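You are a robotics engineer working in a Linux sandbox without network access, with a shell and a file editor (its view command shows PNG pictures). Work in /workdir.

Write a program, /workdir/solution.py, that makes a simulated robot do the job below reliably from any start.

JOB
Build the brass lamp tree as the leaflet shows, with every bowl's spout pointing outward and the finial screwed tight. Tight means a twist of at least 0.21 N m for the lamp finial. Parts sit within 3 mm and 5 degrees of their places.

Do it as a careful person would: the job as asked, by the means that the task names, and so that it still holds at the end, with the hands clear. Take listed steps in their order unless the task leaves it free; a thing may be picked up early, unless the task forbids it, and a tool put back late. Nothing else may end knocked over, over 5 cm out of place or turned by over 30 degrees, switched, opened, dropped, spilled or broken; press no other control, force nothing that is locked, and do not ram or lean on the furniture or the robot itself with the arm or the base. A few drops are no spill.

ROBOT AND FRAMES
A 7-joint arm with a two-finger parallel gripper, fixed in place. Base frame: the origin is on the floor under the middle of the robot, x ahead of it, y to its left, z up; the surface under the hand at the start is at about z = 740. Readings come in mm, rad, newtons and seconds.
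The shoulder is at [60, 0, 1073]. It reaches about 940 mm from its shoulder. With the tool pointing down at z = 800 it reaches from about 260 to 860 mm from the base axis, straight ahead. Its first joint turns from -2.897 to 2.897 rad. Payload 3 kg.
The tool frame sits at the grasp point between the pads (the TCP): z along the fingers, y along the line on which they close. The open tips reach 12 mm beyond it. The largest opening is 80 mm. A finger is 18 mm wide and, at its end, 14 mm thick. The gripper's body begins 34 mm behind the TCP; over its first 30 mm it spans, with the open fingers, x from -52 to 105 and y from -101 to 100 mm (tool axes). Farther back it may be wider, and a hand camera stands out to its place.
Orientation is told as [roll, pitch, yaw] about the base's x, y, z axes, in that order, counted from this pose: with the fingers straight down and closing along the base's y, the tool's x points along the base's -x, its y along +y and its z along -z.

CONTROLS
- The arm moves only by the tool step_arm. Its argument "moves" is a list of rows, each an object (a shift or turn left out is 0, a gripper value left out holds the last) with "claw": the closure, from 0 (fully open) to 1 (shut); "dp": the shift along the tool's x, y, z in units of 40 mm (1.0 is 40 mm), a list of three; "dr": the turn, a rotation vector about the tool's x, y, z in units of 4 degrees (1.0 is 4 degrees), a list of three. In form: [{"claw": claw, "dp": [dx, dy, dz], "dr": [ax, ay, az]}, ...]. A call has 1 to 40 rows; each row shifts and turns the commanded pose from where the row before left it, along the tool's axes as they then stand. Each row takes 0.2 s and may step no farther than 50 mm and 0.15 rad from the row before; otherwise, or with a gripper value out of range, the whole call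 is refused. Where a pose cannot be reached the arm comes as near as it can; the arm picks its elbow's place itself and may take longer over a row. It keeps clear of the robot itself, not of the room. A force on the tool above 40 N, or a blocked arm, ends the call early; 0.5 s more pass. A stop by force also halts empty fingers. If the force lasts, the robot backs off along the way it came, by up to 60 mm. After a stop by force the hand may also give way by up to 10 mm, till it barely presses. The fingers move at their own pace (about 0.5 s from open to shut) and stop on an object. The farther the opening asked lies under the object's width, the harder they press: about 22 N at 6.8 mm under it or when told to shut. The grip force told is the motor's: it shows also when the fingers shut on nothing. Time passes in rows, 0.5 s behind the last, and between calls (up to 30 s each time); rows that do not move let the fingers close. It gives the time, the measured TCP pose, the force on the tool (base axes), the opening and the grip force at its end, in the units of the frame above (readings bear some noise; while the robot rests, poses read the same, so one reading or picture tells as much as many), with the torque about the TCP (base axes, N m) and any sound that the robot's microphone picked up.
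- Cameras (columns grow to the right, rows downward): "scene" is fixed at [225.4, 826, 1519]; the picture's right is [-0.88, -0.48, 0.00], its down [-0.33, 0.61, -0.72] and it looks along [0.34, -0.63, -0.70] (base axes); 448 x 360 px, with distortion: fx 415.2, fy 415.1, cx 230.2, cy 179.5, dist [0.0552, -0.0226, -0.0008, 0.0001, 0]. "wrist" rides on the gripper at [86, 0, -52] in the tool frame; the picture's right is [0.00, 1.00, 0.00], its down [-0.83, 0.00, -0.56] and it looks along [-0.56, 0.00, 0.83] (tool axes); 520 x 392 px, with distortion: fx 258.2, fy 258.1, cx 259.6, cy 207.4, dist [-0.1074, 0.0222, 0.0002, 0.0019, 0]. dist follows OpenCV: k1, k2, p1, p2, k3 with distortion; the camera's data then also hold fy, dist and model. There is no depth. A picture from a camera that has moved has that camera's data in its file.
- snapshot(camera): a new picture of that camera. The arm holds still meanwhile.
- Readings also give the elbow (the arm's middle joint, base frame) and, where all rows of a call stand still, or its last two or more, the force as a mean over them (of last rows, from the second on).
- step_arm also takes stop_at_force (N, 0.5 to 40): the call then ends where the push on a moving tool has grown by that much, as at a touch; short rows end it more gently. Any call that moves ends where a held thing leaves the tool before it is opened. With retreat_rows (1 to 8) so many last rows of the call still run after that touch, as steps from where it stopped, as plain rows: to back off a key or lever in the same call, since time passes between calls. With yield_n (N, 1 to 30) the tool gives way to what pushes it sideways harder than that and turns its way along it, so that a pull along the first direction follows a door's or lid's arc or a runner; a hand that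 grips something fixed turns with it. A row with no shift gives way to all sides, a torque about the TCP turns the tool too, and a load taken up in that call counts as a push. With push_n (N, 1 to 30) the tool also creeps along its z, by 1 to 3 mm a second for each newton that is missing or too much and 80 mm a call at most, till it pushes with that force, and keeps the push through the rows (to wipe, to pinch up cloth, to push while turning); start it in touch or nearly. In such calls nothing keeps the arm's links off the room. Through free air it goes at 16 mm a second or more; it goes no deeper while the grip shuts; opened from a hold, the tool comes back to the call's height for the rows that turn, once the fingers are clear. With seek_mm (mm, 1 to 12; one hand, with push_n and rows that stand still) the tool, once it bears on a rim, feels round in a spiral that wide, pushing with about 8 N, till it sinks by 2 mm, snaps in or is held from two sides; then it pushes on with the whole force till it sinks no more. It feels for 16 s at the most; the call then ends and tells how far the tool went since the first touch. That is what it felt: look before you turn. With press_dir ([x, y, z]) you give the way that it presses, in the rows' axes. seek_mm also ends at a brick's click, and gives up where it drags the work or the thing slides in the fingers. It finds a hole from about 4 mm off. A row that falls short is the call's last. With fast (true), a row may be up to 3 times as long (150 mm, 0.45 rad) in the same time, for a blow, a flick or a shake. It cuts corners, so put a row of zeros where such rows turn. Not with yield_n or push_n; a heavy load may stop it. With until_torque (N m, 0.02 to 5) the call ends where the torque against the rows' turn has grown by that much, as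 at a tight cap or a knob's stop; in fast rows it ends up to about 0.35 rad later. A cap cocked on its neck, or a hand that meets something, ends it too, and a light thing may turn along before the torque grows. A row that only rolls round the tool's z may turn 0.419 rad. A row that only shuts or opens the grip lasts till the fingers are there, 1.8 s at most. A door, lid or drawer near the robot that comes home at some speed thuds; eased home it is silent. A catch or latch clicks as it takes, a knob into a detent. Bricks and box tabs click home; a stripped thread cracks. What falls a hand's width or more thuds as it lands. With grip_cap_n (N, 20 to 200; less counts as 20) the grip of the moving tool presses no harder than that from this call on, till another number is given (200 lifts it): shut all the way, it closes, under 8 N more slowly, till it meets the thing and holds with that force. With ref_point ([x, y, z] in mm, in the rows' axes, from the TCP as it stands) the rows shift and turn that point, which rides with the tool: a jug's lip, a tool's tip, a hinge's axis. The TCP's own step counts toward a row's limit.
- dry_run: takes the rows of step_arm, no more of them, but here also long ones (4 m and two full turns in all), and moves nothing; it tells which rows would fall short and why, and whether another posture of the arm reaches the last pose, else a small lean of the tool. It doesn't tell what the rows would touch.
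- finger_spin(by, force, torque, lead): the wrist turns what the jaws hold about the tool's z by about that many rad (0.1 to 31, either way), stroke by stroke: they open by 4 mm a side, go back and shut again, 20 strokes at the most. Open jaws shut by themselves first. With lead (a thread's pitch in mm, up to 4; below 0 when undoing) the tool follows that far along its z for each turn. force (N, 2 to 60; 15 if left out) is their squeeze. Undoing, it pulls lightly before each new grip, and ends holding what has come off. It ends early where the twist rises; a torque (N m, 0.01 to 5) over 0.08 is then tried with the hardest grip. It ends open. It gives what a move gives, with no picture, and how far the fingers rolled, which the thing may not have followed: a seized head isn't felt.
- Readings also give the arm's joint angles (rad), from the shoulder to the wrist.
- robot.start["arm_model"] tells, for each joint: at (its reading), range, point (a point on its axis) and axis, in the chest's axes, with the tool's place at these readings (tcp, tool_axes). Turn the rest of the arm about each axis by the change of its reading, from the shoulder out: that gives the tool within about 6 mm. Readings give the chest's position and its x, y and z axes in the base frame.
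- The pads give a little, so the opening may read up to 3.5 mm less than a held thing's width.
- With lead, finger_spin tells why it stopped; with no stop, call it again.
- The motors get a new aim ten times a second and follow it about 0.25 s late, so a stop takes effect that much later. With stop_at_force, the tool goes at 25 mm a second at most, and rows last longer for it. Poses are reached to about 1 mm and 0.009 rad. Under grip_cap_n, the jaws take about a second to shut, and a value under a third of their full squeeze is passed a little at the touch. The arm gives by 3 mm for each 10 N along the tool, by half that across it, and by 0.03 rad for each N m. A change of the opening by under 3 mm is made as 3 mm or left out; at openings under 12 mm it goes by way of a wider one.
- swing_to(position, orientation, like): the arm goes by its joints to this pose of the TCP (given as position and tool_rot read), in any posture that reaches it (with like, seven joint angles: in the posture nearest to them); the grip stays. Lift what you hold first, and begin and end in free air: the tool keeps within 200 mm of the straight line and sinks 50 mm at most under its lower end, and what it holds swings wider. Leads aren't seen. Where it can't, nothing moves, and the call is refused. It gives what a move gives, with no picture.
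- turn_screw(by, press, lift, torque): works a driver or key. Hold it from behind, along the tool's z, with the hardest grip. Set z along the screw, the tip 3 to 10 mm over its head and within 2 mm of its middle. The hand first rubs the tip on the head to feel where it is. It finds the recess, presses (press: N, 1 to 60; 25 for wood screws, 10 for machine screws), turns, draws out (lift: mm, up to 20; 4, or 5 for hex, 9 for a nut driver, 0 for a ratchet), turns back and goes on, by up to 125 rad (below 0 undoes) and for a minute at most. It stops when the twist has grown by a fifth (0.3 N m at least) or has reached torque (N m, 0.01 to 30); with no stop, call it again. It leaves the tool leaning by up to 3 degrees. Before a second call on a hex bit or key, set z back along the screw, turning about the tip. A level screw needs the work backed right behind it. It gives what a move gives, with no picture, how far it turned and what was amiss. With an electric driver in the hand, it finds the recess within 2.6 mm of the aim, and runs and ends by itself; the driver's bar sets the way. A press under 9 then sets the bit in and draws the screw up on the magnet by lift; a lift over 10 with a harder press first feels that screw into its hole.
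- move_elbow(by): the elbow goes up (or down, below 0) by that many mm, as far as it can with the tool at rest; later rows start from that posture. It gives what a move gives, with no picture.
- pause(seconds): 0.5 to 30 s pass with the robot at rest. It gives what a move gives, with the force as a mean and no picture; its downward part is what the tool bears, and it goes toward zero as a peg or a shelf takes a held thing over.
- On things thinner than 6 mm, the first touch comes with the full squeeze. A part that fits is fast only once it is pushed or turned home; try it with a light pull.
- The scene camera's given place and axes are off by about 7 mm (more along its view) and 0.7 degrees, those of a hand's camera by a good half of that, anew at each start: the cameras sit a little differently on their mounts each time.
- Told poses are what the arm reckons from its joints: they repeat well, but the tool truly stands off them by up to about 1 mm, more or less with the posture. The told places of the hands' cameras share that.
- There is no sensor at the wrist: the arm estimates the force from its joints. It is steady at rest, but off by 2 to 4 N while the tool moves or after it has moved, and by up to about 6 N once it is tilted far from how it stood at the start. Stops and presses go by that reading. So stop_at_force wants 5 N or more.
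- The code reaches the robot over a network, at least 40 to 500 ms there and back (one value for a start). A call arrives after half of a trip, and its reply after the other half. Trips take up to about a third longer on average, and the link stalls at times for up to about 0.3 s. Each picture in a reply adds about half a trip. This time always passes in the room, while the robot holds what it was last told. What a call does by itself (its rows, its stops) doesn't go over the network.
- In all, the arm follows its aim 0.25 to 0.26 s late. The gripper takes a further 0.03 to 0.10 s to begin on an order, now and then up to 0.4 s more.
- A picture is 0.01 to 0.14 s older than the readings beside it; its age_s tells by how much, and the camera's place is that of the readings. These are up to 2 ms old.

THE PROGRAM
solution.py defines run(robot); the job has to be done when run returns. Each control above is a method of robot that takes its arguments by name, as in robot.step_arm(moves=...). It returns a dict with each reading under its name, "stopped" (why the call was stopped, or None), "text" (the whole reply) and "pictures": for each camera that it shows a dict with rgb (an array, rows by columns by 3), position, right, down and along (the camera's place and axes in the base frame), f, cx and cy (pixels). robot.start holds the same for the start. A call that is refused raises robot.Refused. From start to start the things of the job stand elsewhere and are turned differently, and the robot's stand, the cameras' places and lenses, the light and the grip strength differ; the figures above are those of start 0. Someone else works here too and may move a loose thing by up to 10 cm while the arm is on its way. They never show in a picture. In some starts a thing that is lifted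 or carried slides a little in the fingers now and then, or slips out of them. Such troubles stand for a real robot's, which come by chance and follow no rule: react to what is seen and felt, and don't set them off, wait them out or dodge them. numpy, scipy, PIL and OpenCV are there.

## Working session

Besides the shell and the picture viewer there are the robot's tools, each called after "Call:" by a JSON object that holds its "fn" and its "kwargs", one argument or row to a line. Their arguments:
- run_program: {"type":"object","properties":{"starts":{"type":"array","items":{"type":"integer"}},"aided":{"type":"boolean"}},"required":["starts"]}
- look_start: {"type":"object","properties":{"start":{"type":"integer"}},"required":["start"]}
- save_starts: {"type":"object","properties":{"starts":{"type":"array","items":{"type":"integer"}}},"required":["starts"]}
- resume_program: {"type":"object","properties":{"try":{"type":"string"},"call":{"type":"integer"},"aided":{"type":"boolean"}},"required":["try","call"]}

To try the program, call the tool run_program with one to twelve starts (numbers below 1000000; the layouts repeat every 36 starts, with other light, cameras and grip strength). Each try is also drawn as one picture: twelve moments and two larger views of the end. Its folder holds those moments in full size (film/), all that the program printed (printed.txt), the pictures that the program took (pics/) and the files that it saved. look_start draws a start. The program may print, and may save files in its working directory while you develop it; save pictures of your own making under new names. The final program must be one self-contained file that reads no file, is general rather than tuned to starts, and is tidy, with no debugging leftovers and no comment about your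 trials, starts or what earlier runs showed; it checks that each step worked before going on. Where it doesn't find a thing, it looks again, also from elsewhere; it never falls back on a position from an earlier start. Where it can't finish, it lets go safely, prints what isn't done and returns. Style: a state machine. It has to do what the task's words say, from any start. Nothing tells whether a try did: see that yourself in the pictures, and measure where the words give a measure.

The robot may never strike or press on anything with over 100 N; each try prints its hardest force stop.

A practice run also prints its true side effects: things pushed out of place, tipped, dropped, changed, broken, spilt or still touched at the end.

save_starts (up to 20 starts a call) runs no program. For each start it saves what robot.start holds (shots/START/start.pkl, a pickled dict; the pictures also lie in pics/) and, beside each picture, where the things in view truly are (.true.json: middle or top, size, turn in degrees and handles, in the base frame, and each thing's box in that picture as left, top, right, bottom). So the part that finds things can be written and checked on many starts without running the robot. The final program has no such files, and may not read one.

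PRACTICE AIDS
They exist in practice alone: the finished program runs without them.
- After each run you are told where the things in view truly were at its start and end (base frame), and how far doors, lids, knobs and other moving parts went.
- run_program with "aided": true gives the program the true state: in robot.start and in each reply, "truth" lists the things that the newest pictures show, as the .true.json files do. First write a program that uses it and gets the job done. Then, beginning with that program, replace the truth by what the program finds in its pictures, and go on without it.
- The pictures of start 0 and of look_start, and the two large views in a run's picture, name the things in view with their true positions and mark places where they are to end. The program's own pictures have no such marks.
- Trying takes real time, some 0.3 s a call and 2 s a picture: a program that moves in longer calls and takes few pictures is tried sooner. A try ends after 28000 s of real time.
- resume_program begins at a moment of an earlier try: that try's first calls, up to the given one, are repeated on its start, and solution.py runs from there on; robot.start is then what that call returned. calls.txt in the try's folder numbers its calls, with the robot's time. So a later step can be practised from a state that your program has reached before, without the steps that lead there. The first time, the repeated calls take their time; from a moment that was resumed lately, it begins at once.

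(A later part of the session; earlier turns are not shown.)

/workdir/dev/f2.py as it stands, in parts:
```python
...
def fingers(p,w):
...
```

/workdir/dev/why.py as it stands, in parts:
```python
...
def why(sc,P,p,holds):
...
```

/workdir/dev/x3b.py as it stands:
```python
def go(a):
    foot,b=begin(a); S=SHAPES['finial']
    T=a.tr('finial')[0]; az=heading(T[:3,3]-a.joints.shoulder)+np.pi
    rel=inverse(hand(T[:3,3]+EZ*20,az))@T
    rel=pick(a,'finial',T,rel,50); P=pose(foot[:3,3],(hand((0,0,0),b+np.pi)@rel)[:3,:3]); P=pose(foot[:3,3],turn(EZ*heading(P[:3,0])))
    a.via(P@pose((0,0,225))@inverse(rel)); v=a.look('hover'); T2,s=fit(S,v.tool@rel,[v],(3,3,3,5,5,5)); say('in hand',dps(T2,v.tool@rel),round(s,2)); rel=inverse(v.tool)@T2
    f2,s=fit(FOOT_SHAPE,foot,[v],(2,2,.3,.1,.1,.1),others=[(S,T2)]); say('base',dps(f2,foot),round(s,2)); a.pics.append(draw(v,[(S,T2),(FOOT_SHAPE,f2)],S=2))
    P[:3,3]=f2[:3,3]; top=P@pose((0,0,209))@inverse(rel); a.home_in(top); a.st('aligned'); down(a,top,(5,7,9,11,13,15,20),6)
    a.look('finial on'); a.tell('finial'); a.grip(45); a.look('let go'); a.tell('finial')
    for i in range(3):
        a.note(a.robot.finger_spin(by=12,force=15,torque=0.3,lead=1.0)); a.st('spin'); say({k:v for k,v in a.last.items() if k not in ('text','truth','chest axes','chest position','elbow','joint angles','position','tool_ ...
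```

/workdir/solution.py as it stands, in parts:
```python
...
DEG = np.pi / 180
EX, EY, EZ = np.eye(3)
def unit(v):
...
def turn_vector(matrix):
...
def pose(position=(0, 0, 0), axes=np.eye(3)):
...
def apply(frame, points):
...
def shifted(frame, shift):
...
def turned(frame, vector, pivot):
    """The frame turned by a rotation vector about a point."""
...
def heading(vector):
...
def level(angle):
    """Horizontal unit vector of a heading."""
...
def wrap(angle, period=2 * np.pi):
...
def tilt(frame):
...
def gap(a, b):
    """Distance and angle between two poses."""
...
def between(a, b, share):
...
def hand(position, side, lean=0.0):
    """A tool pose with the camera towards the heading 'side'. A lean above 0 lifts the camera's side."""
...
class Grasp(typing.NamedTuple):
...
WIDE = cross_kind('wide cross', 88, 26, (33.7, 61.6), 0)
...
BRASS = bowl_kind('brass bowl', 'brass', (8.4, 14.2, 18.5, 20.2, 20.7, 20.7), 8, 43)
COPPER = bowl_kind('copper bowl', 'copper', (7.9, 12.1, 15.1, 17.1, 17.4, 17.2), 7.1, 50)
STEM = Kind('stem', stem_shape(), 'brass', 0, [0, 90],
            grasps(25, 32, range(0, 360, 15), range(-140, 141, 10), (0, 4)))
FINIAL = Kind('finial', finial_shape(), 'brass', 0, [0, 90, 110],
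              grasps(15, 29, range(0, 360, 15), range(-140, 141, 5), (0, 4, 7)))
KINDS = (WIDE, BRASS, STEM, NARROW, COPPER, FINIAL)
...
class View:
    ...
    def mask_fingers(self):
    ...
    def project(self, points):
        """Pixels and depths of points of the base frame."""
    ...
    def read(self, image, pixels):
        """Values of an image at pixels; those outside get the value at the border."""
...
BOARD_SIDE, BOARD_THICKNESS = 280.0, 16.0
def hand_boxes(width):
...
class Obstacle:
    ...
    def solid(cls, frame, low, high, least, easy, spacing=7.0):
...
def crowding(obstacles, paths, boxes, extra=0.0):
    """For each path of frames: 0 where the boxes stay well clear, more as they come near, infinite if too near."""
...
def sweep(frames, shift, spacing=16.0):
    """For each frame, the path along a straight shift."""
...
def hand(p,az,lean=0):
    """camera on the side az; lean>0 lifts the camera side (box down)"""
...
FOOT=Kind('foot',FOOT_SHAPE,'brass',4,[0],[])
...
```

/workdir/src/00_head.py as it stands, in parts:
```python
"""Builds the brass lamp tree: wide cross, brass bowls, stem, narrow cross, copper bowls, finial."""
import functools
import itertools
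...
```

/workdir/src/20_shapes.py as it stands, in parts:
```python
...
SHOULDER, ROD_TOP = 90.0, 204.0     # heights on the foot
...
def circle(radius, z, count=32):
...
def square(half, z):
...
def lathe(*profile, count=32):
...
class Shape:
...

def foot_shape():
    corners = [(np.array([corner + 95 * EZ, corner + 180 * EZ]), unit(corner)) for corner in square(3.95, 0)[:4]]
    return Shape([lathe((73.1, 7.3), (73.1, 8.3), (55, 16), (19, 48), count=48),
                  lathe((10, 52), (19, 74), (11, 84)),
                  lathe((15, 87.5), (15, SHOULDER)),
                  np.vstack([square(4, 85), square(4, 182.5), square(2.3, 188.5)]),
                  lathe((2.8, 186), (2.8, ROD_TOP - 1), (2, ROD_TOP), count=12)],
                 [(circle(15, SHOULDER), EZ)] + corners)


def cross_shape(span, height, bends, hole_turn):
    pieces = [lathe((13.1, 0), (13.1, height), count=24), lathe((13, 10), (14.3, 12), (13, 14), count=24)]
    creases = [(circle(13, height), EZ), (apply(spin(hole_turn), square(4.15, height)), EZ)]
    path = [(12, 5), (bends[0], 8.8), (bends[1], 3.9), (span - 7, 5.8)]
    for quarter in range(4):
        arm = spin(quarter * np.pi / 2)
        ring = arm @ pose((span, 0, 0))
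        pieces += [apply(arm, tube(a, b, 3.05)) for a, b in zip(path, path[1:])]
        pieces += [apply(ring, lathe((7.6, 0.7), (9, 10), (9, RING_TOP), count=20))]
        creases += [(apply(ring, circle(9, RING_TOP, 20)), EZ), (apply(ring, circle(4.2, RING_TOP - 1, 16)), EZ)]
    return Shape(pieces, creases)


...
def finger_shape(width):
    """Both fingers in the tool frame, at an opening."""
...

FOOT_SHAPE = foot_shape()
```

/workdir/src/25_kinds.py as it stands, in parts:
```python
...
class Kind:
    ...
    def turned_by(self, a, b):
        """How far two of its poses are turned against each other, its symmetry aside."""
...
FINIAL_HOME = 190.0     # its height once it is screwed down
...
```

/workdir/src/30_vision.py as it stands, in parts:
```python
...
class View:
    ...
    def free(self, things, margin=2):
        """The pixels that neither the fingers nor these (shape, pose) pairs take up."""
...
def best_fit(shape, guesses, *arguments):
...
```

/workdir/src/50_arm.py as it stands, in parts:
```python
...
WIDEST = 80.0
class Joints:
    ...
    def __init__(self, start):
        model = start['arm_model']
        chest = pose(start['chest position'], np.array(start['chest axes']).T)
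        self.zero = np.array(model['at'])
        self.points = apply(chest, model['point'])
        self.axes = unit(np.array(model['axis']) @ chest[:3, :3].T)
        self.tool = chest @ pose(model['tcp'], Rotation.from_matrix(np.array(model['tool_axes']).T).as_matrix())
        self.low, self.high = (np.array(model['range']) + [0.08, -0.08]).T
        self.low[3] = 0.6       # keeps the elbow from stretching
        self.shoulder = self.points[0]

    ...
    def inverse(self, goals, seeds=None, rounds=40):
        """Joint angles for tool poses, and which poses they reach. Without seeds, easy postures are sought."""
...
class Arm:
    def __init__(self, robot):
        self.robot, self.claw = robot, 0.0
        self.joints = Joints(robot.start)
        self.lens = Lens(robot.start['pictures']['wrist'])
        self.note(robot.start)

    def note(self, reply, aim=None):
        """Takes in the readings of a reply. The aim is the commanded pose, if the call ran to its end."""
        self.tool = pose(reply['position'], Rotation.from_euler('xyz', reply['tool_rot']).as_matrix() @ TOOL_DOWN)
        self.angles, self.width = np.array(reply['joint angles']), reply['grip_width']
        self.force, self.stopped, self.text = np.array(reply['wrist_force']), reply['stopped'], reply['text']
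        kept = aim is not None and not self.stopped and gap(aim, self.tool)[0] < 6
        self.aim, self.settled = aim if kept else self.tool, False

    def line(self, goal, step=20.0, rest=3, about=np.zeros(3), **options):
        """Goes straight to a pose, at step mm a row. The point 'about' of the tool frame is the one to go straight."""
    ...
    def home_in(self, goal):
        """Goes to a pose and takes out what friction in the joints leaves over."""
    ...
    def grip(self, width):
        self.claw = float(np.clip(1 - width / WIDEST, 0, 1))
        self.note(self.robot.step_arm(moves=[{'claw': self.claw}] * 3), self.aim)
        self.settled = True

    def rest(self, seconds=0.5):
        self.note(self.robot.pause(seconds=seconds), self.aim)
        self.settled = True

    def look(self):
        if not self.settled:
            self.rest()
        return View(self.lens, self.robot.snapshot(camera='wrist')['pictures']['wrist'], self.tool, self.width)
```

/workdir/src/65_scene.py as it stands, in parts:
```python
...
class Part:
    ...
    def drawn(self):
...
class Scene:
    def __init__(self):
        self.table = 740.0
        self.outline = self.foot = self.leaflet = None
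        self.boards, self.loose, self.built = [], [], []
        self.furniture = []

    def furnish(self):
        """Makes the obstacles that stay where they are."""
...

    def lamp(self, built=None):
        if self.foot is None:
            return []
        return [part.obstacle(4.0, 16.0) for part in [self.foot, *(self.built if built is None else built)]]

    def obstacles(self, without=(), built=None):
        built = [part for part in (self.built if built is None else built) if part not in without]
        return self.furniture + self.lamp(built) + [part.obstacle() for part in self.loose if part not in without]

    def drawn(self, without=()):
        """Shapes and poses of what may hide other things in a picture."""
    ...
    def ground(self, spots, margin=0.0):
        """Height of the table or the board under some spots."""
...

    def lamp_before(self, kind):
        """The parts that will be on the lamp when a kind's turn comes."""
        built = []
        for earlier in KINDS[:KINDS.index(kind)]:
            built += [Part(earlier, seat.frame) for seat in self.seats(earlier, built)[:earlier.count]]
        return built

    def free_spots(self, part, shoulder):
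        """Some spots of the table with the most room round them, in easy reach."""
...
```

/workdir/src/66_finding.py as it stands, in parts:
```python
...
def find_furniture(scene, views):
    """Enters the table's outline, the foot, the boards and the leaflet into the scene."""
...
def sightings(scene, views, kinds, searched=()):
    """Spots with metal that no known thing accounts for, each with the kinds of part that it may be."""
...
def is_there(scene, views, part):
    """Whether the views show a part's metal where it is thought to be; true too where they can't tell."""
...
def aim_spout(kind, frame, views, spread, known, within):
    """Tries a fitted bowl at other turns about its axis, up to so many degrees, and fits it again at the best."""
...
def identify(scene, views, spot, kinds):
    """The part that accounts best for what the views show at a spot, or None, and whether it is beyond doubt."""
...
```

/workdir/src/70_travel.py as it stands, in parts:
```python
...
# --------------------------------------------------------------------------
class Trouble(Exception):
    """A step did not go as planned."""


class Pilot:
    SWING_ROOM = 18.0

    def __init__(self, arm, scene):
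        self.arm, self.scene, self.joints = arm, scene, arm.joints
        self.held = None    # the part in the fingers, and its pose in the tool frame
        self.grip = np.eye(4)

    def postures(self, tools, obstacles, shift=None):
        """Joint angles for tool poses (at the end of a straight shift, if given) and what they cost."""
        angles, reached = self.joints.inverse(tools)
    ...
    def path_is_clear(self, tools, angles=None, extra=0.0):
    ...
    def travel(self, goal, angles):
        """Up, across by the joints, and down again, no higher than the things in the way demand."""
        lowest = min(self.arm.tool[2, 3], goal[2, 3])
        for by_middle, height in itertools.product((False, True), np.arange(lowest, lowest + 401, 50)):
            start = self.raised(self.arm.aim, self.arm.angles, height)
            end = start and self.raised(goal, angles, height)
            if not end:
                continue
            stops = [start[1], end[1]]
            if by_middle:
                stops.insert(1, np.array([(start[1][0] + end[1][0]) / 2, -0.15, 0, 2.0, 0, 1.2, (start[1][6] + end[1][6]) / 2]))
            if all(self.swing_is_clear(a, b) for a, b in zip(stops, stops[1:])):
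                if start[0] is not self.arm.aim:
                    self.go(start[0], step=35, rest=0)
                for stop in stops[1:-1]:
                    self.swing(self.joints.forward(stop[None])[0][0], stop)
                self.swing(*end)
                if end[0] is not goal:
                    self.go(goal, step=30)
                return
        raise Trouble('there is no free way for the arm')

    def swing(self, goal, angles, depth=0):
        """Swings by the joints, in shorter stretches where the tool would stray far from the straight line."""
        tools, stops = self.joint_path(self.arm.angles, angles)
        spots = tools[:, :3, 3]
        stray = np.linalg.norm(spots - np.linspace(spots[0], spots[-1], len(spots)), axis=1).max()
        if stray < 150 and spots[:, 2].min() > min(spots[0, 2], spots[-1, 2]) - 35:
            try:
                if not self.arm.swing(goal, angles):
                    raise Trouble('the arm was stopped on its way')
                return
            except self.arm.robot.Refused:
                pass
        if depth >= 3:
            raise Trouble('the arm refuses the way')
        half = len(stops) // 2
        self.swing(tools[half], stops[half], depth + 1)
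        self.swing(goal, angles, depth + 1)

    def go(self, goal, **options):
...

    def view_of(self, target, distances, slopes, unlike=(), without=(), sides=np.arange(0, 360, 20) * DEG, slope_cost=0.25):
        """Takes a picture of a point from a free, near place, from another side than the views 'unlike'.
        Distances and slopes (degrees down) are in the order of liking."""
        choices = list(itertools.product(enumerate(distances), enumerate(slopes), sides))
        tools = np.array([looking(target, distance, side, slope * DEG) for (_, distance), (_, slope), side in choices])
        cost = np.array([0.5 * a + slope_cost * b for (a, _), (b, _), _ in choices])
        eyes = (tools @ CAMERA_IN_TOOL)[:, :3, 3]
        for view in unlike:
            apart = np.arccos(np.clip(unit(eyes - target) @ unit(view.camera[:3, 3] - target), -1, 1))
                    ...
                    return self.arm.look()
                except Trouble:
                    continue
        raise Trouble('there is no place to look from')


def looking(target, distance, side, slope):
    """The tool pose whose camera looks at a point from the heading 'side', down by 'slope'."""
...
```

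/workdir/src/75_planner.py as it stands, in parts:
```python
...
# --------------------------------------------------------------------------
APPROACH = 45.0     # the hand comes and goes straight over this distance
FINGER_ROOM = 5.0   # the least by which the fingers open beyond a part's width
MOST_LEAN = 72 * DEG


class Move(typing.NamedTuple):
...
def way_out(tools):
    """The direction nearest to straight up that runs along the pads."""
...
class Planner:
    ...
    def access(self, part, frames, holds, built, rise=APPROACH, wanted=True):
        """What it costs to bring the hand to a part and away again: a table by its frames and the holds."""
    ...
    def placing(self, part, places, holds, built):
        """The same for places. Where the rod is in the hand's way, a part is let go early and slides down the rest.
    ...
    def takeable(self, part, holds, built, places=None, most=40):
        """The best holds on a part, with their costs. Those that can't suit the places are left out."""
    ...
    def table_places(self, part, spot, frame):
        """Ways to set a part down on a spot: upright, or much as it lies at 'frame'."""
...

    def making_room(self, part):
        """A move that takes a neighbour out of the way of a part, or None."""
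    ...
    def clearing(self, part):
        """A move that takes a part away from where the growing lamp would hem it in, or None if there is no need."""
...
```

```bash
cd /workdir
python - <<'E'
p='src/00_head.py'; s=open(p).read(); s=s.replace('import functools','import collections\nimport functools'); open(p,'w').write(s)
p='src/20_shapes.py'; s=open(p).read()
a=s.index('def foot_shape'); b=s.index('def cross_shape')
s=s[:a]+'''def foot_shape(with_base):
    corners = [(np.array([corner + 95 * EZ, corner + 180 * EZ]), unit(corner)) for corner in square(3.95, 0)[:4]]
    rod = [np.vstack([square(4, 85), square(4, 182.5), square(2.3, 188.5)]),
           lathe((2.8, 186), (2.8, ROD_TOP - 1), (2, ROD_TOP), count=12)]
    base = [lathe((73.1, 7.3), (73.1, 8.3), (55, 16), (19, 48), count=48), lathe((10, 52), (19, 74), (11, 84)),
            lathe((15, 87.5), (15, SHOULDER))]
    return Shape(base + rod, corners + [(circle(15, SHOULDER), EZ)]) if with_base else Shape(rod, corners)


'''+s[b:]
s=s.replace("FOOT_SHAPE = foot_shape()","FOOT_SHAPE, ROD_SHAPE = foot_shape(True), foot_shape(False)")
open(p,'w').write(s)
p='src/65_scene.py'; s=open(p).read()
s=s.replace("        self.furniture = []\n","        self.furniture, self.unknown = [], []     # obstacles that stay; those that haven't been looked at yet\n")
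s=s.replace("return self.furniture + self.lamp(built) +","return self.furniture + self.unknown + self.lamp(built) +")
s=s.replace('''    def lamp(self''','''    def all_of(self, kind):
        return [part for part in self.built + self.loose if part.kind is kind]

    def next_kind(self):
        """The kind whose turn it is, or None if all parts are on the lamp."""
        return next((kind for kind in KINDS if sum(part.kind is kind for part in self.built) < kind.count), None)

    def forget(self, part):
        for parts in self.built, self.loose:
            if part in parts:
                parts.remove(part)

    def lamp(self''')
s=s.replace('''    def lamp_before(''','''    def seat_of(self, part):
        """The seat that a part on the lamp is in."""
        seats = self.seats(part.kind, [other for other in self.built if other is not part])
        return min(seats, key=lambda seat: gap(seat.frame, part.frame)[0] + gap(seat.frame, part.frame)[1])

    def lamp_before(''')
open(p,'w').write(s)
p='src/70_travel.py'; s=open(p).read()
s=s.replace("        lowest = min(self.arm.tool[2, 3], goal[2, 3])\n","        lowest = max(min(self.arm.tool[2, 3], goal[2, 3]), self.scene.table + self.CRUISE)\n")
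s=s.replace("    SWING_ROOM = 18.0\n","    SWING_ROOM = 18.0   # swings keep this much more distance\n    CRUISE = 125.0      # and this height over the table\n")
s=s.replace('''    def view_of(self''','''    def reach_pose(self, goal):
        angles, cost = self.postures([goal], self.scene.obstacles([self.held]))
        if np.isinf(cost[0]):
            raise Trouble('a pose is out of reach')
        self.reach(goal, angles[0])

    def opening(self, path, width, without):
        """The widest opening, round a part of some width, that leaves the hand room along a path."""
        obstacles = self.scene.obstacles([without])
        rooms = np.array([16, 12, 8, FINGER_ROOM])
        costs = [crowding(obstacles, path[None], hand_boxes(width + room))[0] - room / 25 for room in rooms]
        return min(width + (rooms[np.argmin(costs)] if np.isfinite(min(costs)) else FINGER_ROOM), WIDEST)

    def view_of(self''')
s=s.replace('''class Trouble(''','''APPROACH = 45.0     # the hand comes and goes straight over this distance
FINGER_ROOM = 5.0   # the least by which the fingers open beyond a part's width


class Trouble(''')
open(p,'w').write(s)
p='src/75_planner.py'; s=open(p).read()
s=s.replace('''APPROACH = 45.0     # the hand comes and goes straight over this distance
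FINGER_ROOM = 5.0   # the least by which the fingers open beyond a part's width
''','')
s=s.replace('''    def making_room(''','''    def turning(self, part):
        """A move that turns a bowl in its ring until the spout points outward, or None."""
        seat = self.scene.seat_of(part)
        holds, taking = self.takeable(part, part.kind.holds, self.scene.built)
        if holds:
            frames = [between(part.frame, seat.frame, share) for share in (0.33, 0.67, 1)]
            cost = taking + self.access(part, frames, holds, self.scene.built).max(0)
            if np.isfinite(cost.min()):
                return Move(cost.min(), part, holds[cost.argmin()], [seat])
        return None

    def making_room(''')
open(p,'w').write(s)
E
cat > src/80_builder.py <<'E'
# --------------------------------------------------------------------------
# The job, as a state machine. Each state is a method that returns the next state.
# --------------------------------------------------------------------------
SURVEY = [(450, 0, 80), (450, -45, 80), (760, -39, 70), (760, -13, 70), (760, 13, 70), (760, 39, 70), (450, 45, 80)]
SEEN = 0.33                 # the least support of a fit that counts
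SPOUT_ERROR = 2.5 * DEG     # a bowl that is turned by more than this is put right
TIGHT = 0.3                 # N m, with a margin over the 0.21 asked for


class GiveUp(Exception):
    """A step has failed too often."""


class Builder:
    def __init__(self, robot):
        self.arm, self.scene = Arm(robot), Scene()
        self.pilot = Pilot(self.arm, self.scene)
        self.planner = Planner(self.pilot)
        camera = robot.start['pictures']['scene']
        watched = camera['position'] + camera['along'] * (self.scene.table - camera['position'][2]) / camera['along'][2]
        self.ahead = heading(watched - self.arm.joints.shoulder)
        self.tries = collections.Counter()
        self.finger_views, self.views = [], []      # the latter: the newest pictures of the table
        self.searched = []                          # spots in them that have had a close look
        self.roomy = set()                          # parts that the lamp will not hem in
        self.inspected = self.tight = False
        self.move = self.place = None
        self.slide = self.held_width = 0.0

    def run(self):
        state = self.calibrate
        try:
            while state:
                try:
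                    state = state()
                except (Trouble, self.arm.robot.Refused) as trouble:
                    self.count('getting on after "%s"' % trouble, 8)
                    state = self.recover
        except GiveUp as reason:
            self.give_up(reason)

    def count(self, step, most):
        """Counts the tries at a step since the lamp last grew."""
        key = step, len(self.scene.built)
        self.tries[key] += 1
        if self.tries[key] > most:
            raise GiveUp(step)
        return self.tries[key]

    def over_table(self, reach, bearing):
        return self.arm.joints.shoulder * [1, 1, 0] + level(self.ahead + bearing) * reach + EZ * self.scene.table

    # ---- finding things

    def calibrate(self):
        arm = self.arm
        self.scene.furnish()
        self.pilot.go(shifted(arm.aim, EZ * max(self.scene.table + 305 - arm.aim[2, 3], 0)), step=30, rest=0)
        self.pilot.reach_pose(hand(self.over_table(330, 0) + 270 * EZ, self.ahead + np.pi, 20 * DEG))
        self.finger_views = []
        for width in (15, 45, WIDEST):
            arm.grip(width)
            self.finger_views.insert(0, arm.look())
        calibrate(arm.lens, self.finger_views, reaches=(20, 16, 12, 8, 6, 4, 3, 2, 1.5))
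        return self.survey

    def survey(self):
        """Looks over the whole table, each time from other places."""
        scene, again = self.scene, self.count('finding all parts', 7) - 1
        self.views, self.searched = [], []
        self.arm.grip(WIDEST)
        for reach, bearing, slope in SURVEY:
            bearing = (bearing + (0, 12, -12)[again % 3]) * DEG
            target = self.over_table(reach - 50 * (again % 2), bearing)
            with contextlib.suppress(Unreachable):
                self.pilot.reach_pose(looking(target, 410, self.ahead + bearing + np.pi, slope * DEG))
                self.views.append(self.arm.look())
        if scene.foot is None or not is_there(scene, self.views, scene.foot):
            find_furniture(scene, self.views)
            return self.sight_foot
        if again and scene.built:
            near = []
            for _ in range(4):
                near.append(self.pilot.view_of(scene.foot.frame[:3, 3], (300, 340), (40, 48, 56), near, scene.built + [scene.foot]))
            self.views += near
        scene.loose = [part for part in scene.loose if is_there(scene, self.views, part)]
        self.inspected = False
        return self.examine

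    def sight_foot(self):
        """Finds the foot exactly, and the turn of its square rod."""
        scene, views = self.scene, []
        for _ in range(3):
            views.append(self.pilot.view_of(apply(scene.foot.frame, 140 * EZ), (170, 200), (42, 35, 50), views, [scene.foot]))
        foot = fit(FOOT_SHAPE, scene.foot.frame, views, (3, 3, 2, 0.05, 0.05, 0.05))[0]
        foot, support = best_fit(ROD_SHAPE, [foot @ spin(angle * DEG) for angle in range(0, 90, 6)], views,
                                 (0.5, 0.5, 0.1, 0.02, 0.02, 5), (3, 2, 1.5))
        if support < SEEN:
            scene.foot = None
            raise Trouble('the rod is not where the foot is')
        foot = calibrate(self.arm.lens, self.finger_views, views, pose(foot[:3, 3]) @ spin(heading(foot[:3, 0])))
        scene.boards = [shifted(board, EZ * (foot[2, 3] + BOARD_THICKNESS - board[2, 3])) for board in scene.boards]
        scene.foot, scene.table = Part(FOOT, foot), foot[2, 3]
        scene.furnish()
        return self.examine

    def examine(self):
        """Takes a close look at the nearest thing that is not yet known."""
        scene = self.scene
        wanted = [kind for kind in KINDS if len(scene.all_of(kind)) < kind.count]
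        found = sightings(scene, self.views, wanted, self.searched)
        scene.unknown = [Obstacle.solid(pose([*spot[:2], scene.ground(spot, 20)]), (-25, -25, 0), (25, 25, 50), 2, 10)
                         for spot, _ in found]
        if not found:
            return self.survey if wanted and self.tries['finding all parts', len(scene.built)] < 3 else self.choose
        spot, kinds = min(found, key=lambda sighting: np.linalg.norm(sighting[0] - self.arm.tool[:3, 3]))
        distances = (210, 260) if isinstance(kinds[0], Cross) else (150, 190, 240)
        self.searched.append(spot)
        self.arm.grip(WIDEST)
        views = [self.pilot.view_of(spot, distances, (75, 85, 62, 50))]
        for slopes in (45, 55, 38, 70), (38, 45, 55, 70):
            views.append(self.pilot.view_of(spot, distances, slopes, views))
            part, sure = identify(scene, views, spot, kinds)
            if sure:
                break
        if part:
            scene.loose.append(part)
        return self.examine

    def lose(self, part, view):
        """A part is not where it was thought to be: the search begins with this view."""
        self.count('keeping track of the ' + part.kind.name, 8)
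        self.scene.forget(part)
        self.views, self.searched = [view], []
        return self.examine

    # ---- bringing a part to its place

    def choose(self):
        scene, kind = self.scene, self.scene.next_kind()
        if kind in (STEM, FINIAL, None) and not self.inspected and (kind or self.tight):
            return self.inspect
        if kind is None:
            return self.finish if self.tight else self.screw
        if not scene.built:
            for part in sorted(scene.loose, key=lambda part: np.linalg.norm(part.middle - scene.foot.middle)):
                if part.kind is not WIDE and part not in self.roomy:
                    self.move = self.planner.clearing(part) if self.tries['moving parts aside', 0] < 10 else None
                    if self.move:
                        self.count('moving parts aside', 10)
                        return self.pick
                    self.roomy.add(part)
        parts = sorted((part for part in scene.loose if part.kind is kind), key=lambda part: -tilt(part.frame))
        if not parts:
            return self.survey
        self.count('mounting the ' + kind.name, 12)
        self.move = next(filter(None, map(self.planner.next_move, parts)), None)
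        if not self.move:
            scene.loose = [part for part in scene.loose if part not in parts]
            raise Trouble('there is no way to take the ' + kind.name)
        return self.pick

    def pick(self):
        """Looks at the part once more from just above, and closes the fingers on it."""
        arm, pilot, scene, part, hold = self.arm, self.pilot, self.scene, self.move.part, self.move.hold
        tool = part.frame @ hold.tool
        out = way_out(tool)
        arm.grip(pilot.opening(sweep([tool], out * APPROACH)[0], hold.width, part))
        pilot.reach_pose(shifted(tool, out * APPROACH))
        view = arm.look()
        seen = settle(scene, part.kind, part.frame, [view], (2, 2, 0.3, 2, 2, 4), without=[part])
        shift = seen.middle - part.middle
        if seen.support < SEEN or np.linalg.norm(shift) > 4 or part.kind.turned_by(seen.frame, part.frame) > 12 * DEG:
            return self.lose(part, view)
        part.frame = seen.frame
        if any(np.linalg.norm(spot - part.middle) < 130 for spot, _ in sightings(scene, [view], [BRASS, COPPER], self.searched)):
            self.count('getting a clear view of the table', 6)
            return self.survey
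        tool = shifted(tool, shift * [1, 1, 0])
        pilot.go(shifted(tool, out * 28), step=15, rest=0)
        arm.home_in(shifted(tool, out * 28))
        if not arm.line(shifted(arm.aim, -out * 28), step=7, stop_at_force=14) and gap(arm.tool, tool)[0] > 3:
            pilot.go(shifted(tool, out * APPROACH))
            return self.lose(part, arm.look())
        arm.grip(0)
        if not max(hold.width - 14, 3) < arm.width < hold.width + 5:
            arm.grip(view.width)
            pilot.go(shifted(tool, out * APPROACH))
            return self.lose(part, arm.look())
        pilot.held, pilot.grip, self.held_width = part, inverse(arm.tool) @ part.frame, arm.width
        if part in scene.built:
            return self.turn_bowl
        scene.forget(part)
        pilot.go(shifted(arm.aim, out * (APPROACH + 10)), step=12)
        self.feel(arm.look())
        return self.carry

    def feel(self, view):
        """Finds how the part sits between the fingers."""
        kind, axes = self.pilot.held.kind, view.tool[:3, :3]
        guess, spread = view.tool @ self.pilot.grip, (3, 1, 3, 5, 10, 5)
        frame, before = fit(kind.shape, guess, [view], (0.1, 0.1, 0.1, 0.1, 0.1, 0.1), (1.5,))
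        moved, support = fit(kind.shape, guess, [view], spread, (8, 6, 4, 3, 2, 1.5), axes=axes)
        if support < 0.5:
            guesses = [view.tool @ pose((x, 0, z)) @ spin(pitch * DEG, EY) @ self.pilot.grip
                       for x, z, pitch in itertools.product((-6, 0, 6), (-3, 3, 9), (-20, 0, 20))]
            guesses += [view.tool @ spin(twist * DEG) @ self.pilot.grip for twist in (-45, -30, -15, 15, 30, 45)]
            moved, support = max((moved, support), best_fit(kind.shape, guesses, [view], spread, (10, 8, 6, 4, 3, 2, 1.5), (), axes),
                                 key=lambda result: result[1])
        if isinstance(kind, Bowl):
            moved, support = aim_spout(kind, moved, [view], (2, 2, 2, 5, 5, 5), (), 20)
        if support < SEEN:
            raise Trouble('the %s is not to be seen in the fingers' % kind.name)
        self.pilot.grip = inverse(view.tool) @ (moved if support > before + 0.03 else frame)

    def carry(self):
        """Takes the part to the best of its places for the way it sits in the fingers."""
        pilot, part = self.pilot, self.pilot.held
        hold = Grasp(inverse(pilot.grip), self.arm.width + 1, 0)
        spots = self.scene.free_spots(part, pilot.joints.shoulder)
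        for places in [self.move.places] + [self.planner.table_places(part, spot, part.frame) for spot in spots]:
            if places:
                cost, slides = self.planner.placing(part, places, [hold], self.scene.built)
                if np.isfinite(cost.min()):
                    self.place, self.slide = places[cost.argmin()], slides.flat[cost.argmin()]
                    pilot.reach_pose(self.tool_at(self.place.entry + (25 if self.place.base else APPROACH)))
                    return self.aim
        raise Trouble('there is no place for the ' + part.kind.name)

    def tool_at(self, height):
        """The tool's pose with the held part so high over its place."""
        return shifted(self.place.frame, height * EZ) @ inverse(self.pilot.grip)

    def aim(self):
        """Looks at the part and at what is to take it, from where the part does not hide that."""
        arm, pilot, place, kind = self.arm, self.pilot, self.place, self.pilot.held.kind
        self.count('aiming the ' + kind.name, 14)
        if place.base:
            mouth = apply(place.frame, place.entry * EZ) + circle(3.5, 0, 6)
            tools = [self.tool_at(place.entry + 25) @ pose((x, y, 0)) for x, y in ((0, 0), (-15, 0), (15, 0), (0, 18), (0, -18), (-28, 0))]
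            shown = [tool for tool in tools if self.would_show(tool, mouth) and pilot.path_is_clear(tool[None])]
            pilot.go((shown or tools)[0], step=12)
        view, grip = arm.look(), pilot.grip
        self.feel(view)
        if gap(grip, pilot.grip)[0] > 2.5 or gap(grip, pilot.grip)[1] > 4 * DEG:
            return self.carry
        if place.base:
            others = self.scene.drawn([place.base]) + [(kind.shape, view.tool @ pilot.grip)]
            if place.base.kind is FOOT:
                base, support = fit(ROD_SHAPE, place.base.frame, [view], (1, 1, 0.3, 0.02, 0.02, 0.02), (5, 4, 3, 2, 1.5), others)
                base = base if support > SEEN else place.base.frame
                support = max(support, fit(FOOT_SHAPE, base, [view], (2, 2, 1, 0.3, 0.3, 0.02), others=others)[1])
            else:
                base, support = fit(place.base.kind.shape, place.base.frame, [view], (1.5, 1.5, 0.5, 1, 1, 3), (8, 6, 4, 3, 2, 1.5), others)
            self.support = support
            self.place = place._replace(frame=base @ inverse(place.base.frame) @ place.frame)
        return self.lower

    def would_show(self, tool, points):
        """Whether the camera would see these points past the fingers and the held part."""
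        view = copy.copy(self.finger_views[0])
        view.tool, view.fingers = tool, finger_shape(self.arm.width)[0]
        view.mask_fingers()
        return view.read(view.free([(self.pilot.held.kind.shape, tool @ self.pilot.grip)]), view.project(points)[0]).all()

    def lower(self):
        """Lowers the part by feel. One that catches is lifted and aimed again, and later made to seek its way in."""
        arm, place, kind = self.arm, self.place, self.pilot.held.kind
        over = place.entry + 5
        if not arm.home_in(self.tool_at(over)):
            raise Trouble('the arm was stopped on its way')
        arm.line(shifted(arm.aim, EZ * (self.slide - over)), step=6, stop_at_force=8 if place.entry < 15 else 14)
        if self.dropped():
            raise Trouble('the %s has slipped out' % kind.name)
        if place.base and self.short_by() > max(3, place.entry - 27):
            if self.count('putting in the ' + kind.name, 6) > 1:
                arm.seek(3)
                arm.line(shifted(arm.aim, EZ * (self.slide - self.short_by())), step=4, stop_at_force=14, yield_n=4)
            if self.short_by() > max(3, place.entry - 27):
                self.pilot.go(shifted(arm.aim, EZ * (place.entry + 15 - self.short_by())), step=10)
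                self.place = min(self.move.places, key=lambda other: sum(gap(other.frame, place.frame)))
                return self.aim
        return self.release

    def short_by(self):
        return (self.arm.tool @ self.pilot.grip - self.place.frame)[2, 3]

    def dropped(self):
        return self.arm.width < max(self.held_width - 14, 2)

    def turn_bowl(self):
        """Turns the held bowl in its ring until the spout points outward."""
        arm, pilot, bowl = self.arm, self.pilot, self.pilot.held
        view = arm.look()
        self.feel(view)
        bowl.frame = view.tool @ pilot.grip
        self.place = self.scene.seat_of(bowl)
        error = wrap(heading(self.place.frame[:3, 0]) - heading(bowl.frame[:3, 0]))
        pilot.go(turned(arm.aim, error * EZ, bowl.frame[:3, 3]), step=8, about=pilot.grip[:3, 3])
        self.scene.forget(bowl)
        return self.release

    def release(self):
        arm, pilot, part = self.arm, self.pilot, self.pilot.held
        out = way_out(arm.aim) * APPROACH
        arm.grip(pilot.opening(sweep([arm.aim], out)[0], arm.width + 2, part))
        pilot.held, part.frame = None, self.place.frame
        (self.scene.built if self.place.base else self.scene.loose).append(part)
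        self.inspected = False
        pilot.go(shifted(arm.aim, out), step=10)
        return self.check

    def check(self):
        """Looks whether the part has come to rest as it should."""
        scene, part, view = self.scene, self.move.part, self.arm.look()
        if not self.place.base:
            self.roomy.discard(part)
            seen = settle(scene, part.kind, part.frame, [view], (2, 2, 0.3, 2, 2, 4), without=[part])
            if seen.support < 0.5 or np.linalg.norm(seen.middle - part.middle) > 4 or np.abs(part.kind.tilts - tilt(seen.frame)).min() > 0.1:
                return self.lose(part, view)
            part.frame = seen.frame
            return self.choose
        views = [view]
        while not self.is_seated(part, views):
            if len(views) == 3:
                return self.lose(part, views[-1])
            views.append(self.pilot.view_of(part.middle, (170, 210), (55, 45, 65, 35), views, [part]))
        return self.put_right(part) or self.choose

    def is_seated(self, part, views):
        """Fits a part of the lamp to the views, and tells whether it is down in its seat."""
        scene, kind = self.scene, part.kind
        if isinstance(kind, Bowl):
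            cross = scene.all_of(kind.cross)[0]
            frame, support = fit(cross.kind.shape, cross.frame, views, (1, 1, 0.5, 1, 1, 3), (8, 6, 4, 3, 2, 1.5), scene.drawn([cross]))
            cross.frame = frame if support > SEEN else cross.frame
        seen = settle(scene, kind, part.frame, views, (2, 2, 2, 3, 3, 5), without=[part])
        if seen.support < SEEN and isinstance(kind, Bowl):
            seen = settle(scene, kind, part.frame, views, (2, 2, 2, 3, 3, 5), 180, [part])
        off = seen.frame[:3, 3] - scene.seat_of(part).frame[:3, 3] + EZ * (kind is FINIAL and self.tight) * (kind.seat - FINIAL_HOME)
        seated = seen.support > SEEN and np.linalg.norm(off) < 3.5 and abs(seen.frame[2, 2]) > np.cos(6 * DEG)
        if seated and kind.symmetry:
            part.frame = seen.frame
        return seated

    def put_right(self, part):
        """The state that turns a bowl whose spout is askew; None if there is no need."""
        if isinstance(part.kind, Bowl):
            error = abs(wrap(heading(part.frame[:3, 0]) - heading(self.scene.seat_of(part).frame[:3, 0])))
            tries = self.tries['turning a spout outward', len(self.scene.built)]
            if error > SPOUT_ERROR + 0.4 * DEG * tries:
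                self.count('turning a spout outward', 8)
                self.move = self.planner.turning(part)
                if not self.move:
                    raise Trouble('there is no way to turn a bowl')
                return self.pick
        return None

    # ---- finishing

    def inspect(self):
        """Looks over the whole lamp before the next part covers some of it, and at the end."""
        scene, views = self.scene, []
        self.count('inspecting the lamp', 10)
        self.arm.grip(WIDEST)
        top = apply(scene.foot.frame, EZ * (scene.built[-1].frame[2, 3] - scene.table - 20))
        for _ in range(2):
            views.append(self.pilot.view_of(top, (230, 260), (78, 70, 85), views, scene.built + [scene.foot]))
        for part in [part for part in scene.built if isinstance(part.kind, Bowl)]:
            if not self.is_seated(part, views) or self.spout_error(part) > SPOUT_ERROR + 1 * DEG:
                near = []
                for _ in range(2):
                    near.append(self.pilot.view_of(part.middle, (150, 190), (65, 55, 75, 45), near, [part]))
                if not self.is_seated(part, near):
                    return self.lose(part, near[0])
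                state = self.put_right(part)
                if state:
                    return state
        self.inspected = True
        return self.choose

    def spout_error(self, bowl):
        return abs(wrap(heading(bowl.frame[:3, 0]) - heading(self.scene.seat_of(bowl).frame[:3, 0])))

    def screw(self):
        """Takes the finial from above and spins it down until it is tight."""
        arm, pilot, scene, finial = self.arm, self.pilot, self.scene, self.scene.all_of(FINIAL)[0]
        self.count('screwing down the finial', 4)
        tools = np.array([hand(apply(scene.foot.frame, EZ * (FINIAL.seat + 23)), side * DEG) for side in range(0, 360, 10)])
        angles, cost = pilot.postures(tools, scene.obstacles([finial]), APPROACH * EZ)
        best = np.argmin(cost + np.abs(angles[:, 6] - arm.joints.middle_roll))
        arm.grip(46)
        pilot.reach(shifted(tools[best], APPROACH * EZ), angles[best])
        view = arm.look()
        guesses = [scene.foot.frame @ pose(EZ * height) for height in (FINIAL_HOME, FINIAL.seat - 3, FINIAL.seat)]
        frame, support = best_fit(FINIAL.shape, guesses, [view], (1, 1, 2, 0.1, 0.1, 0.1), (5, 4, 3, 2, 1.5), scene.drawn([finial]))
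        if support < SEEN:
            return self.lose(finial, view)
        tool = pose(apply(frame, 23 * EZ), tools[best][:3, :3])
        arm.home_in(shifted(tool, 25 * EZ))
        pilot.go(shifted(arm.aim, -25 * EZ), step=7, stop_at_force=14)
        for _ in range(4):
            reply = arm.spin(30, TIGHT)
            self.reply = reply
            if 'torque' in reply['text'] or 'twist' in reply['text']:
                self.tight = True
                break
        arm.grip(46)
        pilot.go(shifted(arm.aim, APPROACH * EZ), step=10)
        self.inspected = False
        return self.choose

    def finish(self):
        self.pilot.reach_pose(hand(self.over_table(350, 0) + 320 * EZ, self.ahead + np.pi))
        print('The lamp tree is built and its finial is tight.')

    # ---- troubles

    def recover(self):
        """Sets down what is held, gets the hand into free air, and takes stock."""
        arm, pilot = self.arm, self.pilot
        if pilot.held in self.scene.built:
            arm.grip(arm.width + 10)
        elif pilot.held and not self.dropped():
            if self.count('setting down the ' + pilot.held.kind.name, 6) % 3:
                self.rise()
                self.move = self.move._replace(places=[])
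                return self.carry
            self.let_go()
        pilot.held = None
        self.rise()
        return self.survey if self.finger_views else self.calibrate

    def rise(self):
        """Goes up as far as nothing known is in the way."""
        path = sweep([self.arm.aim], EZ * 60, 10)[0]
        near = self.scene.lamp() + self.scene.furniture
        if self.arm.aim[2, 3] < self.scene.table + 280 and np.isfinite(crowding(near, path[None, 2:], hand_boxes(self.arm.width), -2)[0]):
            self.arm.line(path[-1], step=12, stop_at_force=20)

    def let_go(self):
        """Lowers the held part until it touches, and opens the fingers."""
        arm = self.arm
        arm.line(shifted(arm.aim, EZ * (self.scene.table + 12 - arm.aim[2, 3])), step=6, stop_at_force=8)
        arm.grip(arm.width + 12)
        self.pilot.held = None

    def give_up(self, reason):
        with contextlib.suppress(Trouble, self.arm.robot.Refused):
            if self.pilot.held and not self.dropped():
                self.let_go()
            self.rise()
        missing = [(kind.count - sum(part.kind is kind for part in self.scene.built), kind.name) for kind in KINDS]
        print('Not finished: gave up %s.' % reason)
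        print('Not mounted:', ', '.join('%d x %s' % item for item in missing if item[0]) or 'nothing')
        if not self.tight:
            print('The finial is not screwed tight.')


def run(robot):
    Builder(robot).run()
E
python - <<'E'
p='src/00_head.py'; s=open(p).read(); s=s.replace('import functools','import contextlib\nimport copy\nimport functools'); open(p,'w').write(s)
p='src/70_travel.py'; s=open(p).read()
s=s.replace('''class Pilot:''','''class Unreachable(Trouble):
    """There is no way to a pose; the arm has not moved."""


class Pilot:''').replace("raise Trouble('there is no free way","raise Unreachable('there is no free way").replace("raise Trouble('a pose is out","raise Unreachable('a pose is out").replace('''                except Trouble:
                    continue''','''                except Unreachable:
                    continue''')
open(p,'w').write(s)
p='src/50_arm.py'; s=open(p).read()
s=s.replace('''        self.claw = float(np.clip(1 - width / WIDEST, 0, 1))
        self.note(self.robot.step_arm(moves=[{'claw': self.claw}] * 3), self.aim)
        self.settled = True
''','''        claw = float(np.clip(1 - width / WIDEST, 0, 1))
        if claw != self.claw:
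            self.claw = claw
            self.note(self.robot.step_arm(moves=[{'claw': claw}] * 3), self.aim)
            self.settled = True

    def seek(self, reach):
        """Presses the held part down lightly and feels round for the way in."""
        self.note(self.robot.step_arm(moves=[{'claw': self.claw}] * 5, push_n=8, seek_mm=reach,
                                      press_dir=(-self.aim[2, :3]).tolist()))

    def spin(self, angle, torque):
        reply = self.robot.finger_spin(by=angle, force=15, torque=torque, lead=1)
        self.note(reply)
        self.claw = 1 - self.width / WIDEST
        return reply
''')
open(p,'w').write(s)
E
cat > dev/dbg.py <<'E'
# ---- logging harness
import pickle,time,traceback
np.set_printoptions(suppress=True,linewidth=200,precision=1)
def say(*a): print(*a,file=open('log.txt','a'))
def ps(T): return '[%.1f %.1f %.1f y%.1f t%.1f@%.0f]'%(*T[:3,3],heading(T[:3,0])/DEG,tilt(T)/DEG,heading(T[:3,2])/DEG)
def dps(A,B): return 'd%s r%s'%((A[:3,3]-B[:3,3]).round(1),(turn_vector(A[:3,:3]@B[:3,:3].T)/DEG).round(1))
def ts(T): return 'L%d/%d'%(np.arccos(min(1,-T[2,2]))/DEG*np.sign(T[2,0]+1e-6),abs(np.arcsin(T[2,1]))/DEG)
class G: pics=0; calls=0; clock=0; B=None; state=''; hist=[]
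class Spy:
    def __init__(s,r): s.r=r; s.start=r.start; s.Refused=r.Refused
    def __getattr__(s,n):
        f=getattr(s.r,n)
        def call(**k):
            G.calls+=1
            try: r=f(**k)
            except s.Refused as e: say('     refused',n,str(e)[:90]); raise
            if n=='snapshot':
                B=G.B; G.pics+=1
                d=dict(pic=r['pictures']['wrist'],tool=B.arm.tool,width=B.arm.width,mount=B.arm.lens.mount,white=B.arm.lens.white,state=G.state,truth=r.get('truth'),held=B.pilot.held and (B.pilot.held.kind.name,B.pilot.grip),scene=dump(B))
                pickle.dump(d,open('v%03d.pkl'%G.pics,'wb')); G.truth=r.get('truth')
            else:
                G.clock=r['clock']; G.last=r
                if r['stopped']: say('     STOP',n,'call',G.calls,r['stopped'][:110],r['wrist_force'])
                for key in r:
                    if key not in s.start and key not in('truth','pictures'): say('     ',key,':',str(r[key])[:200])
                if n=='finger_spin' or 'seek_mm' in k: say('     TEXT',r['text'][:420].replace('\n',' | '))
            return r
        return call
def dump(B):
    sc=B.scene; return dict(outline=sc.outline,foot=sc.foot and sc.foot.frame,boards=sc.boards,leaflet=sc.leaflet,table=sc.table,loose=[(p.kind.name,p.frame) for p in sc.loose],built=[(p.kind.name,p.frame) for p in sc.built],start={k:v for k,v in B.arm.robot.start.items() if k not in('pictures','truth')})
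def _state(name):
    f=getattr(Builder,name)
    def g(s):
        G.state=name; t0=time.process_time(); n0=G.pics; c0=G.calls; L0=list(s.scene.loose)
        try: nxt=f(s)
        except BaseException as e:
            say('%4d c%d %s !! %r'%(G.clock,c0,name,e))
            if not isinstance(e,(Trouble,GiveUp)): say(traceback.format_exc())
            raise
        x=''; m=s.move
        if name=='examine': x=' '.join('%s %s s%.2f'%(p.kind.name,ps(p.frame),p.support) for p in s.scene.loose if p not in L0) or '-'
        if name=='sight_foot': x=ps(s.scene.foot.frame)
        if name=='choose' and not os.path.exists('scene.pkl'): pickle.dump(dump(s),open('scene.pkl','wb'))
        if nxt and nxt.__name__=='pick': x+=' %s %s cost %.1f %s w%d own %.1f to %s'%(m.part.kind.name,ps(m.part.frame),m.cost,ts(m.part.frame@m.hold.tool),m.hold.width,m.hold.cost,'lamp' if m.places[0].base else 'table')
        if name=='pick': x+=' w %.1f'%s.arm.width
        if name=='carry': x=' %s %s slide %d cost %.1f'%(ps(s.place.frame),ts(s.tool_at(0)),s.slide,s.place.cost)
        if name=='aim': x=' %s'%ps(s.place.frame)
        if name=='lower' and s.pilot.held: x=' short %.1f F %s'%(s.short_by(),s.arm.force)
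        if name=='check' and isinstance(m.part.kind,Bowl) and m.part in s.scene.built: x+=' spout %.1f'%(s.spout_error(m.part)/DEG)
        say('%4d c%d %s v%s cpu%.0f'%(G.clock,c0,name,'%d-%d'%(n0+1,G.pics) if G.pics>n0 else '',time.process_time()-t0),x); G.hist.append(name)
        if DEV_STOP and DEV_STOP(s,name): return None
        return nxt
    g.__name__=name; setattr(Builder,name,g)
for _n in 'calibrate survey sight_foot examine choose pick carry aim lower turn_bowl release check inspect screw finish recover'.split(): _state(_n)
_feel=Builder.feel
def feel(s,view):
    g=s.pilot.grip; _feel(s,view); k=s.pilot.held.kind
    say('       feel v%d'%G.pics,dps(s.pilot.grip,g),'s%.2f'%fit(k.shape,view.tool@s.pilot.grip,[view],(.1,)*6,(1.5,))[1])
Builder.feel=feel
_settle=settle
def settle(scene,kind,guess,views,*a,**k):
    p=_settle(scene,kind,guess,views,*a,**k)
    if G.state!='examine': say('       settle v%d'%G.pics,kind.name,dps(p.frame,guess),'s%.2f'%p.support)
    return p
_fit=fit
def fit(shape,guess,views,spread,*a,**k):
    r=_fit(shape,guess,views,spread,*a,**k)
    if G.state in('aim','screw') and (G.B.pilot.held is None or shape is not G.B.pilot.held.kind.shape): say('       base',dps(r[0],guess),'s%.2f'%r[1])
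    return r
import os
DEV_STOP=None
def run(robot):
    t0=time.time(); G.B=Builder(Spy(robot)); G.B.run(); say('END clock',G.clock,'real',round(time.time()-t0),'pics',G.pics,'calls',G.calls)
    c=collections.Counter(G.hist); print('clock %d'%G.clock,{k:c[k] for k in('survey','examine','pick','turn_bowl','recover')})
E
cat > dev/mkd.sh <<'E'
#!/bin/bash
cd /workdir; cat src/*.py dev/dbg.py $1 > solution.py; python -m pyflakes solution.py 2>/dev/null | grep -v redefinition; python -c "import solution"
E
chmod +x dev/mkd.sh; dev/mkd.sh; wc -l solution.py
```

```text
2082 solution.py
```

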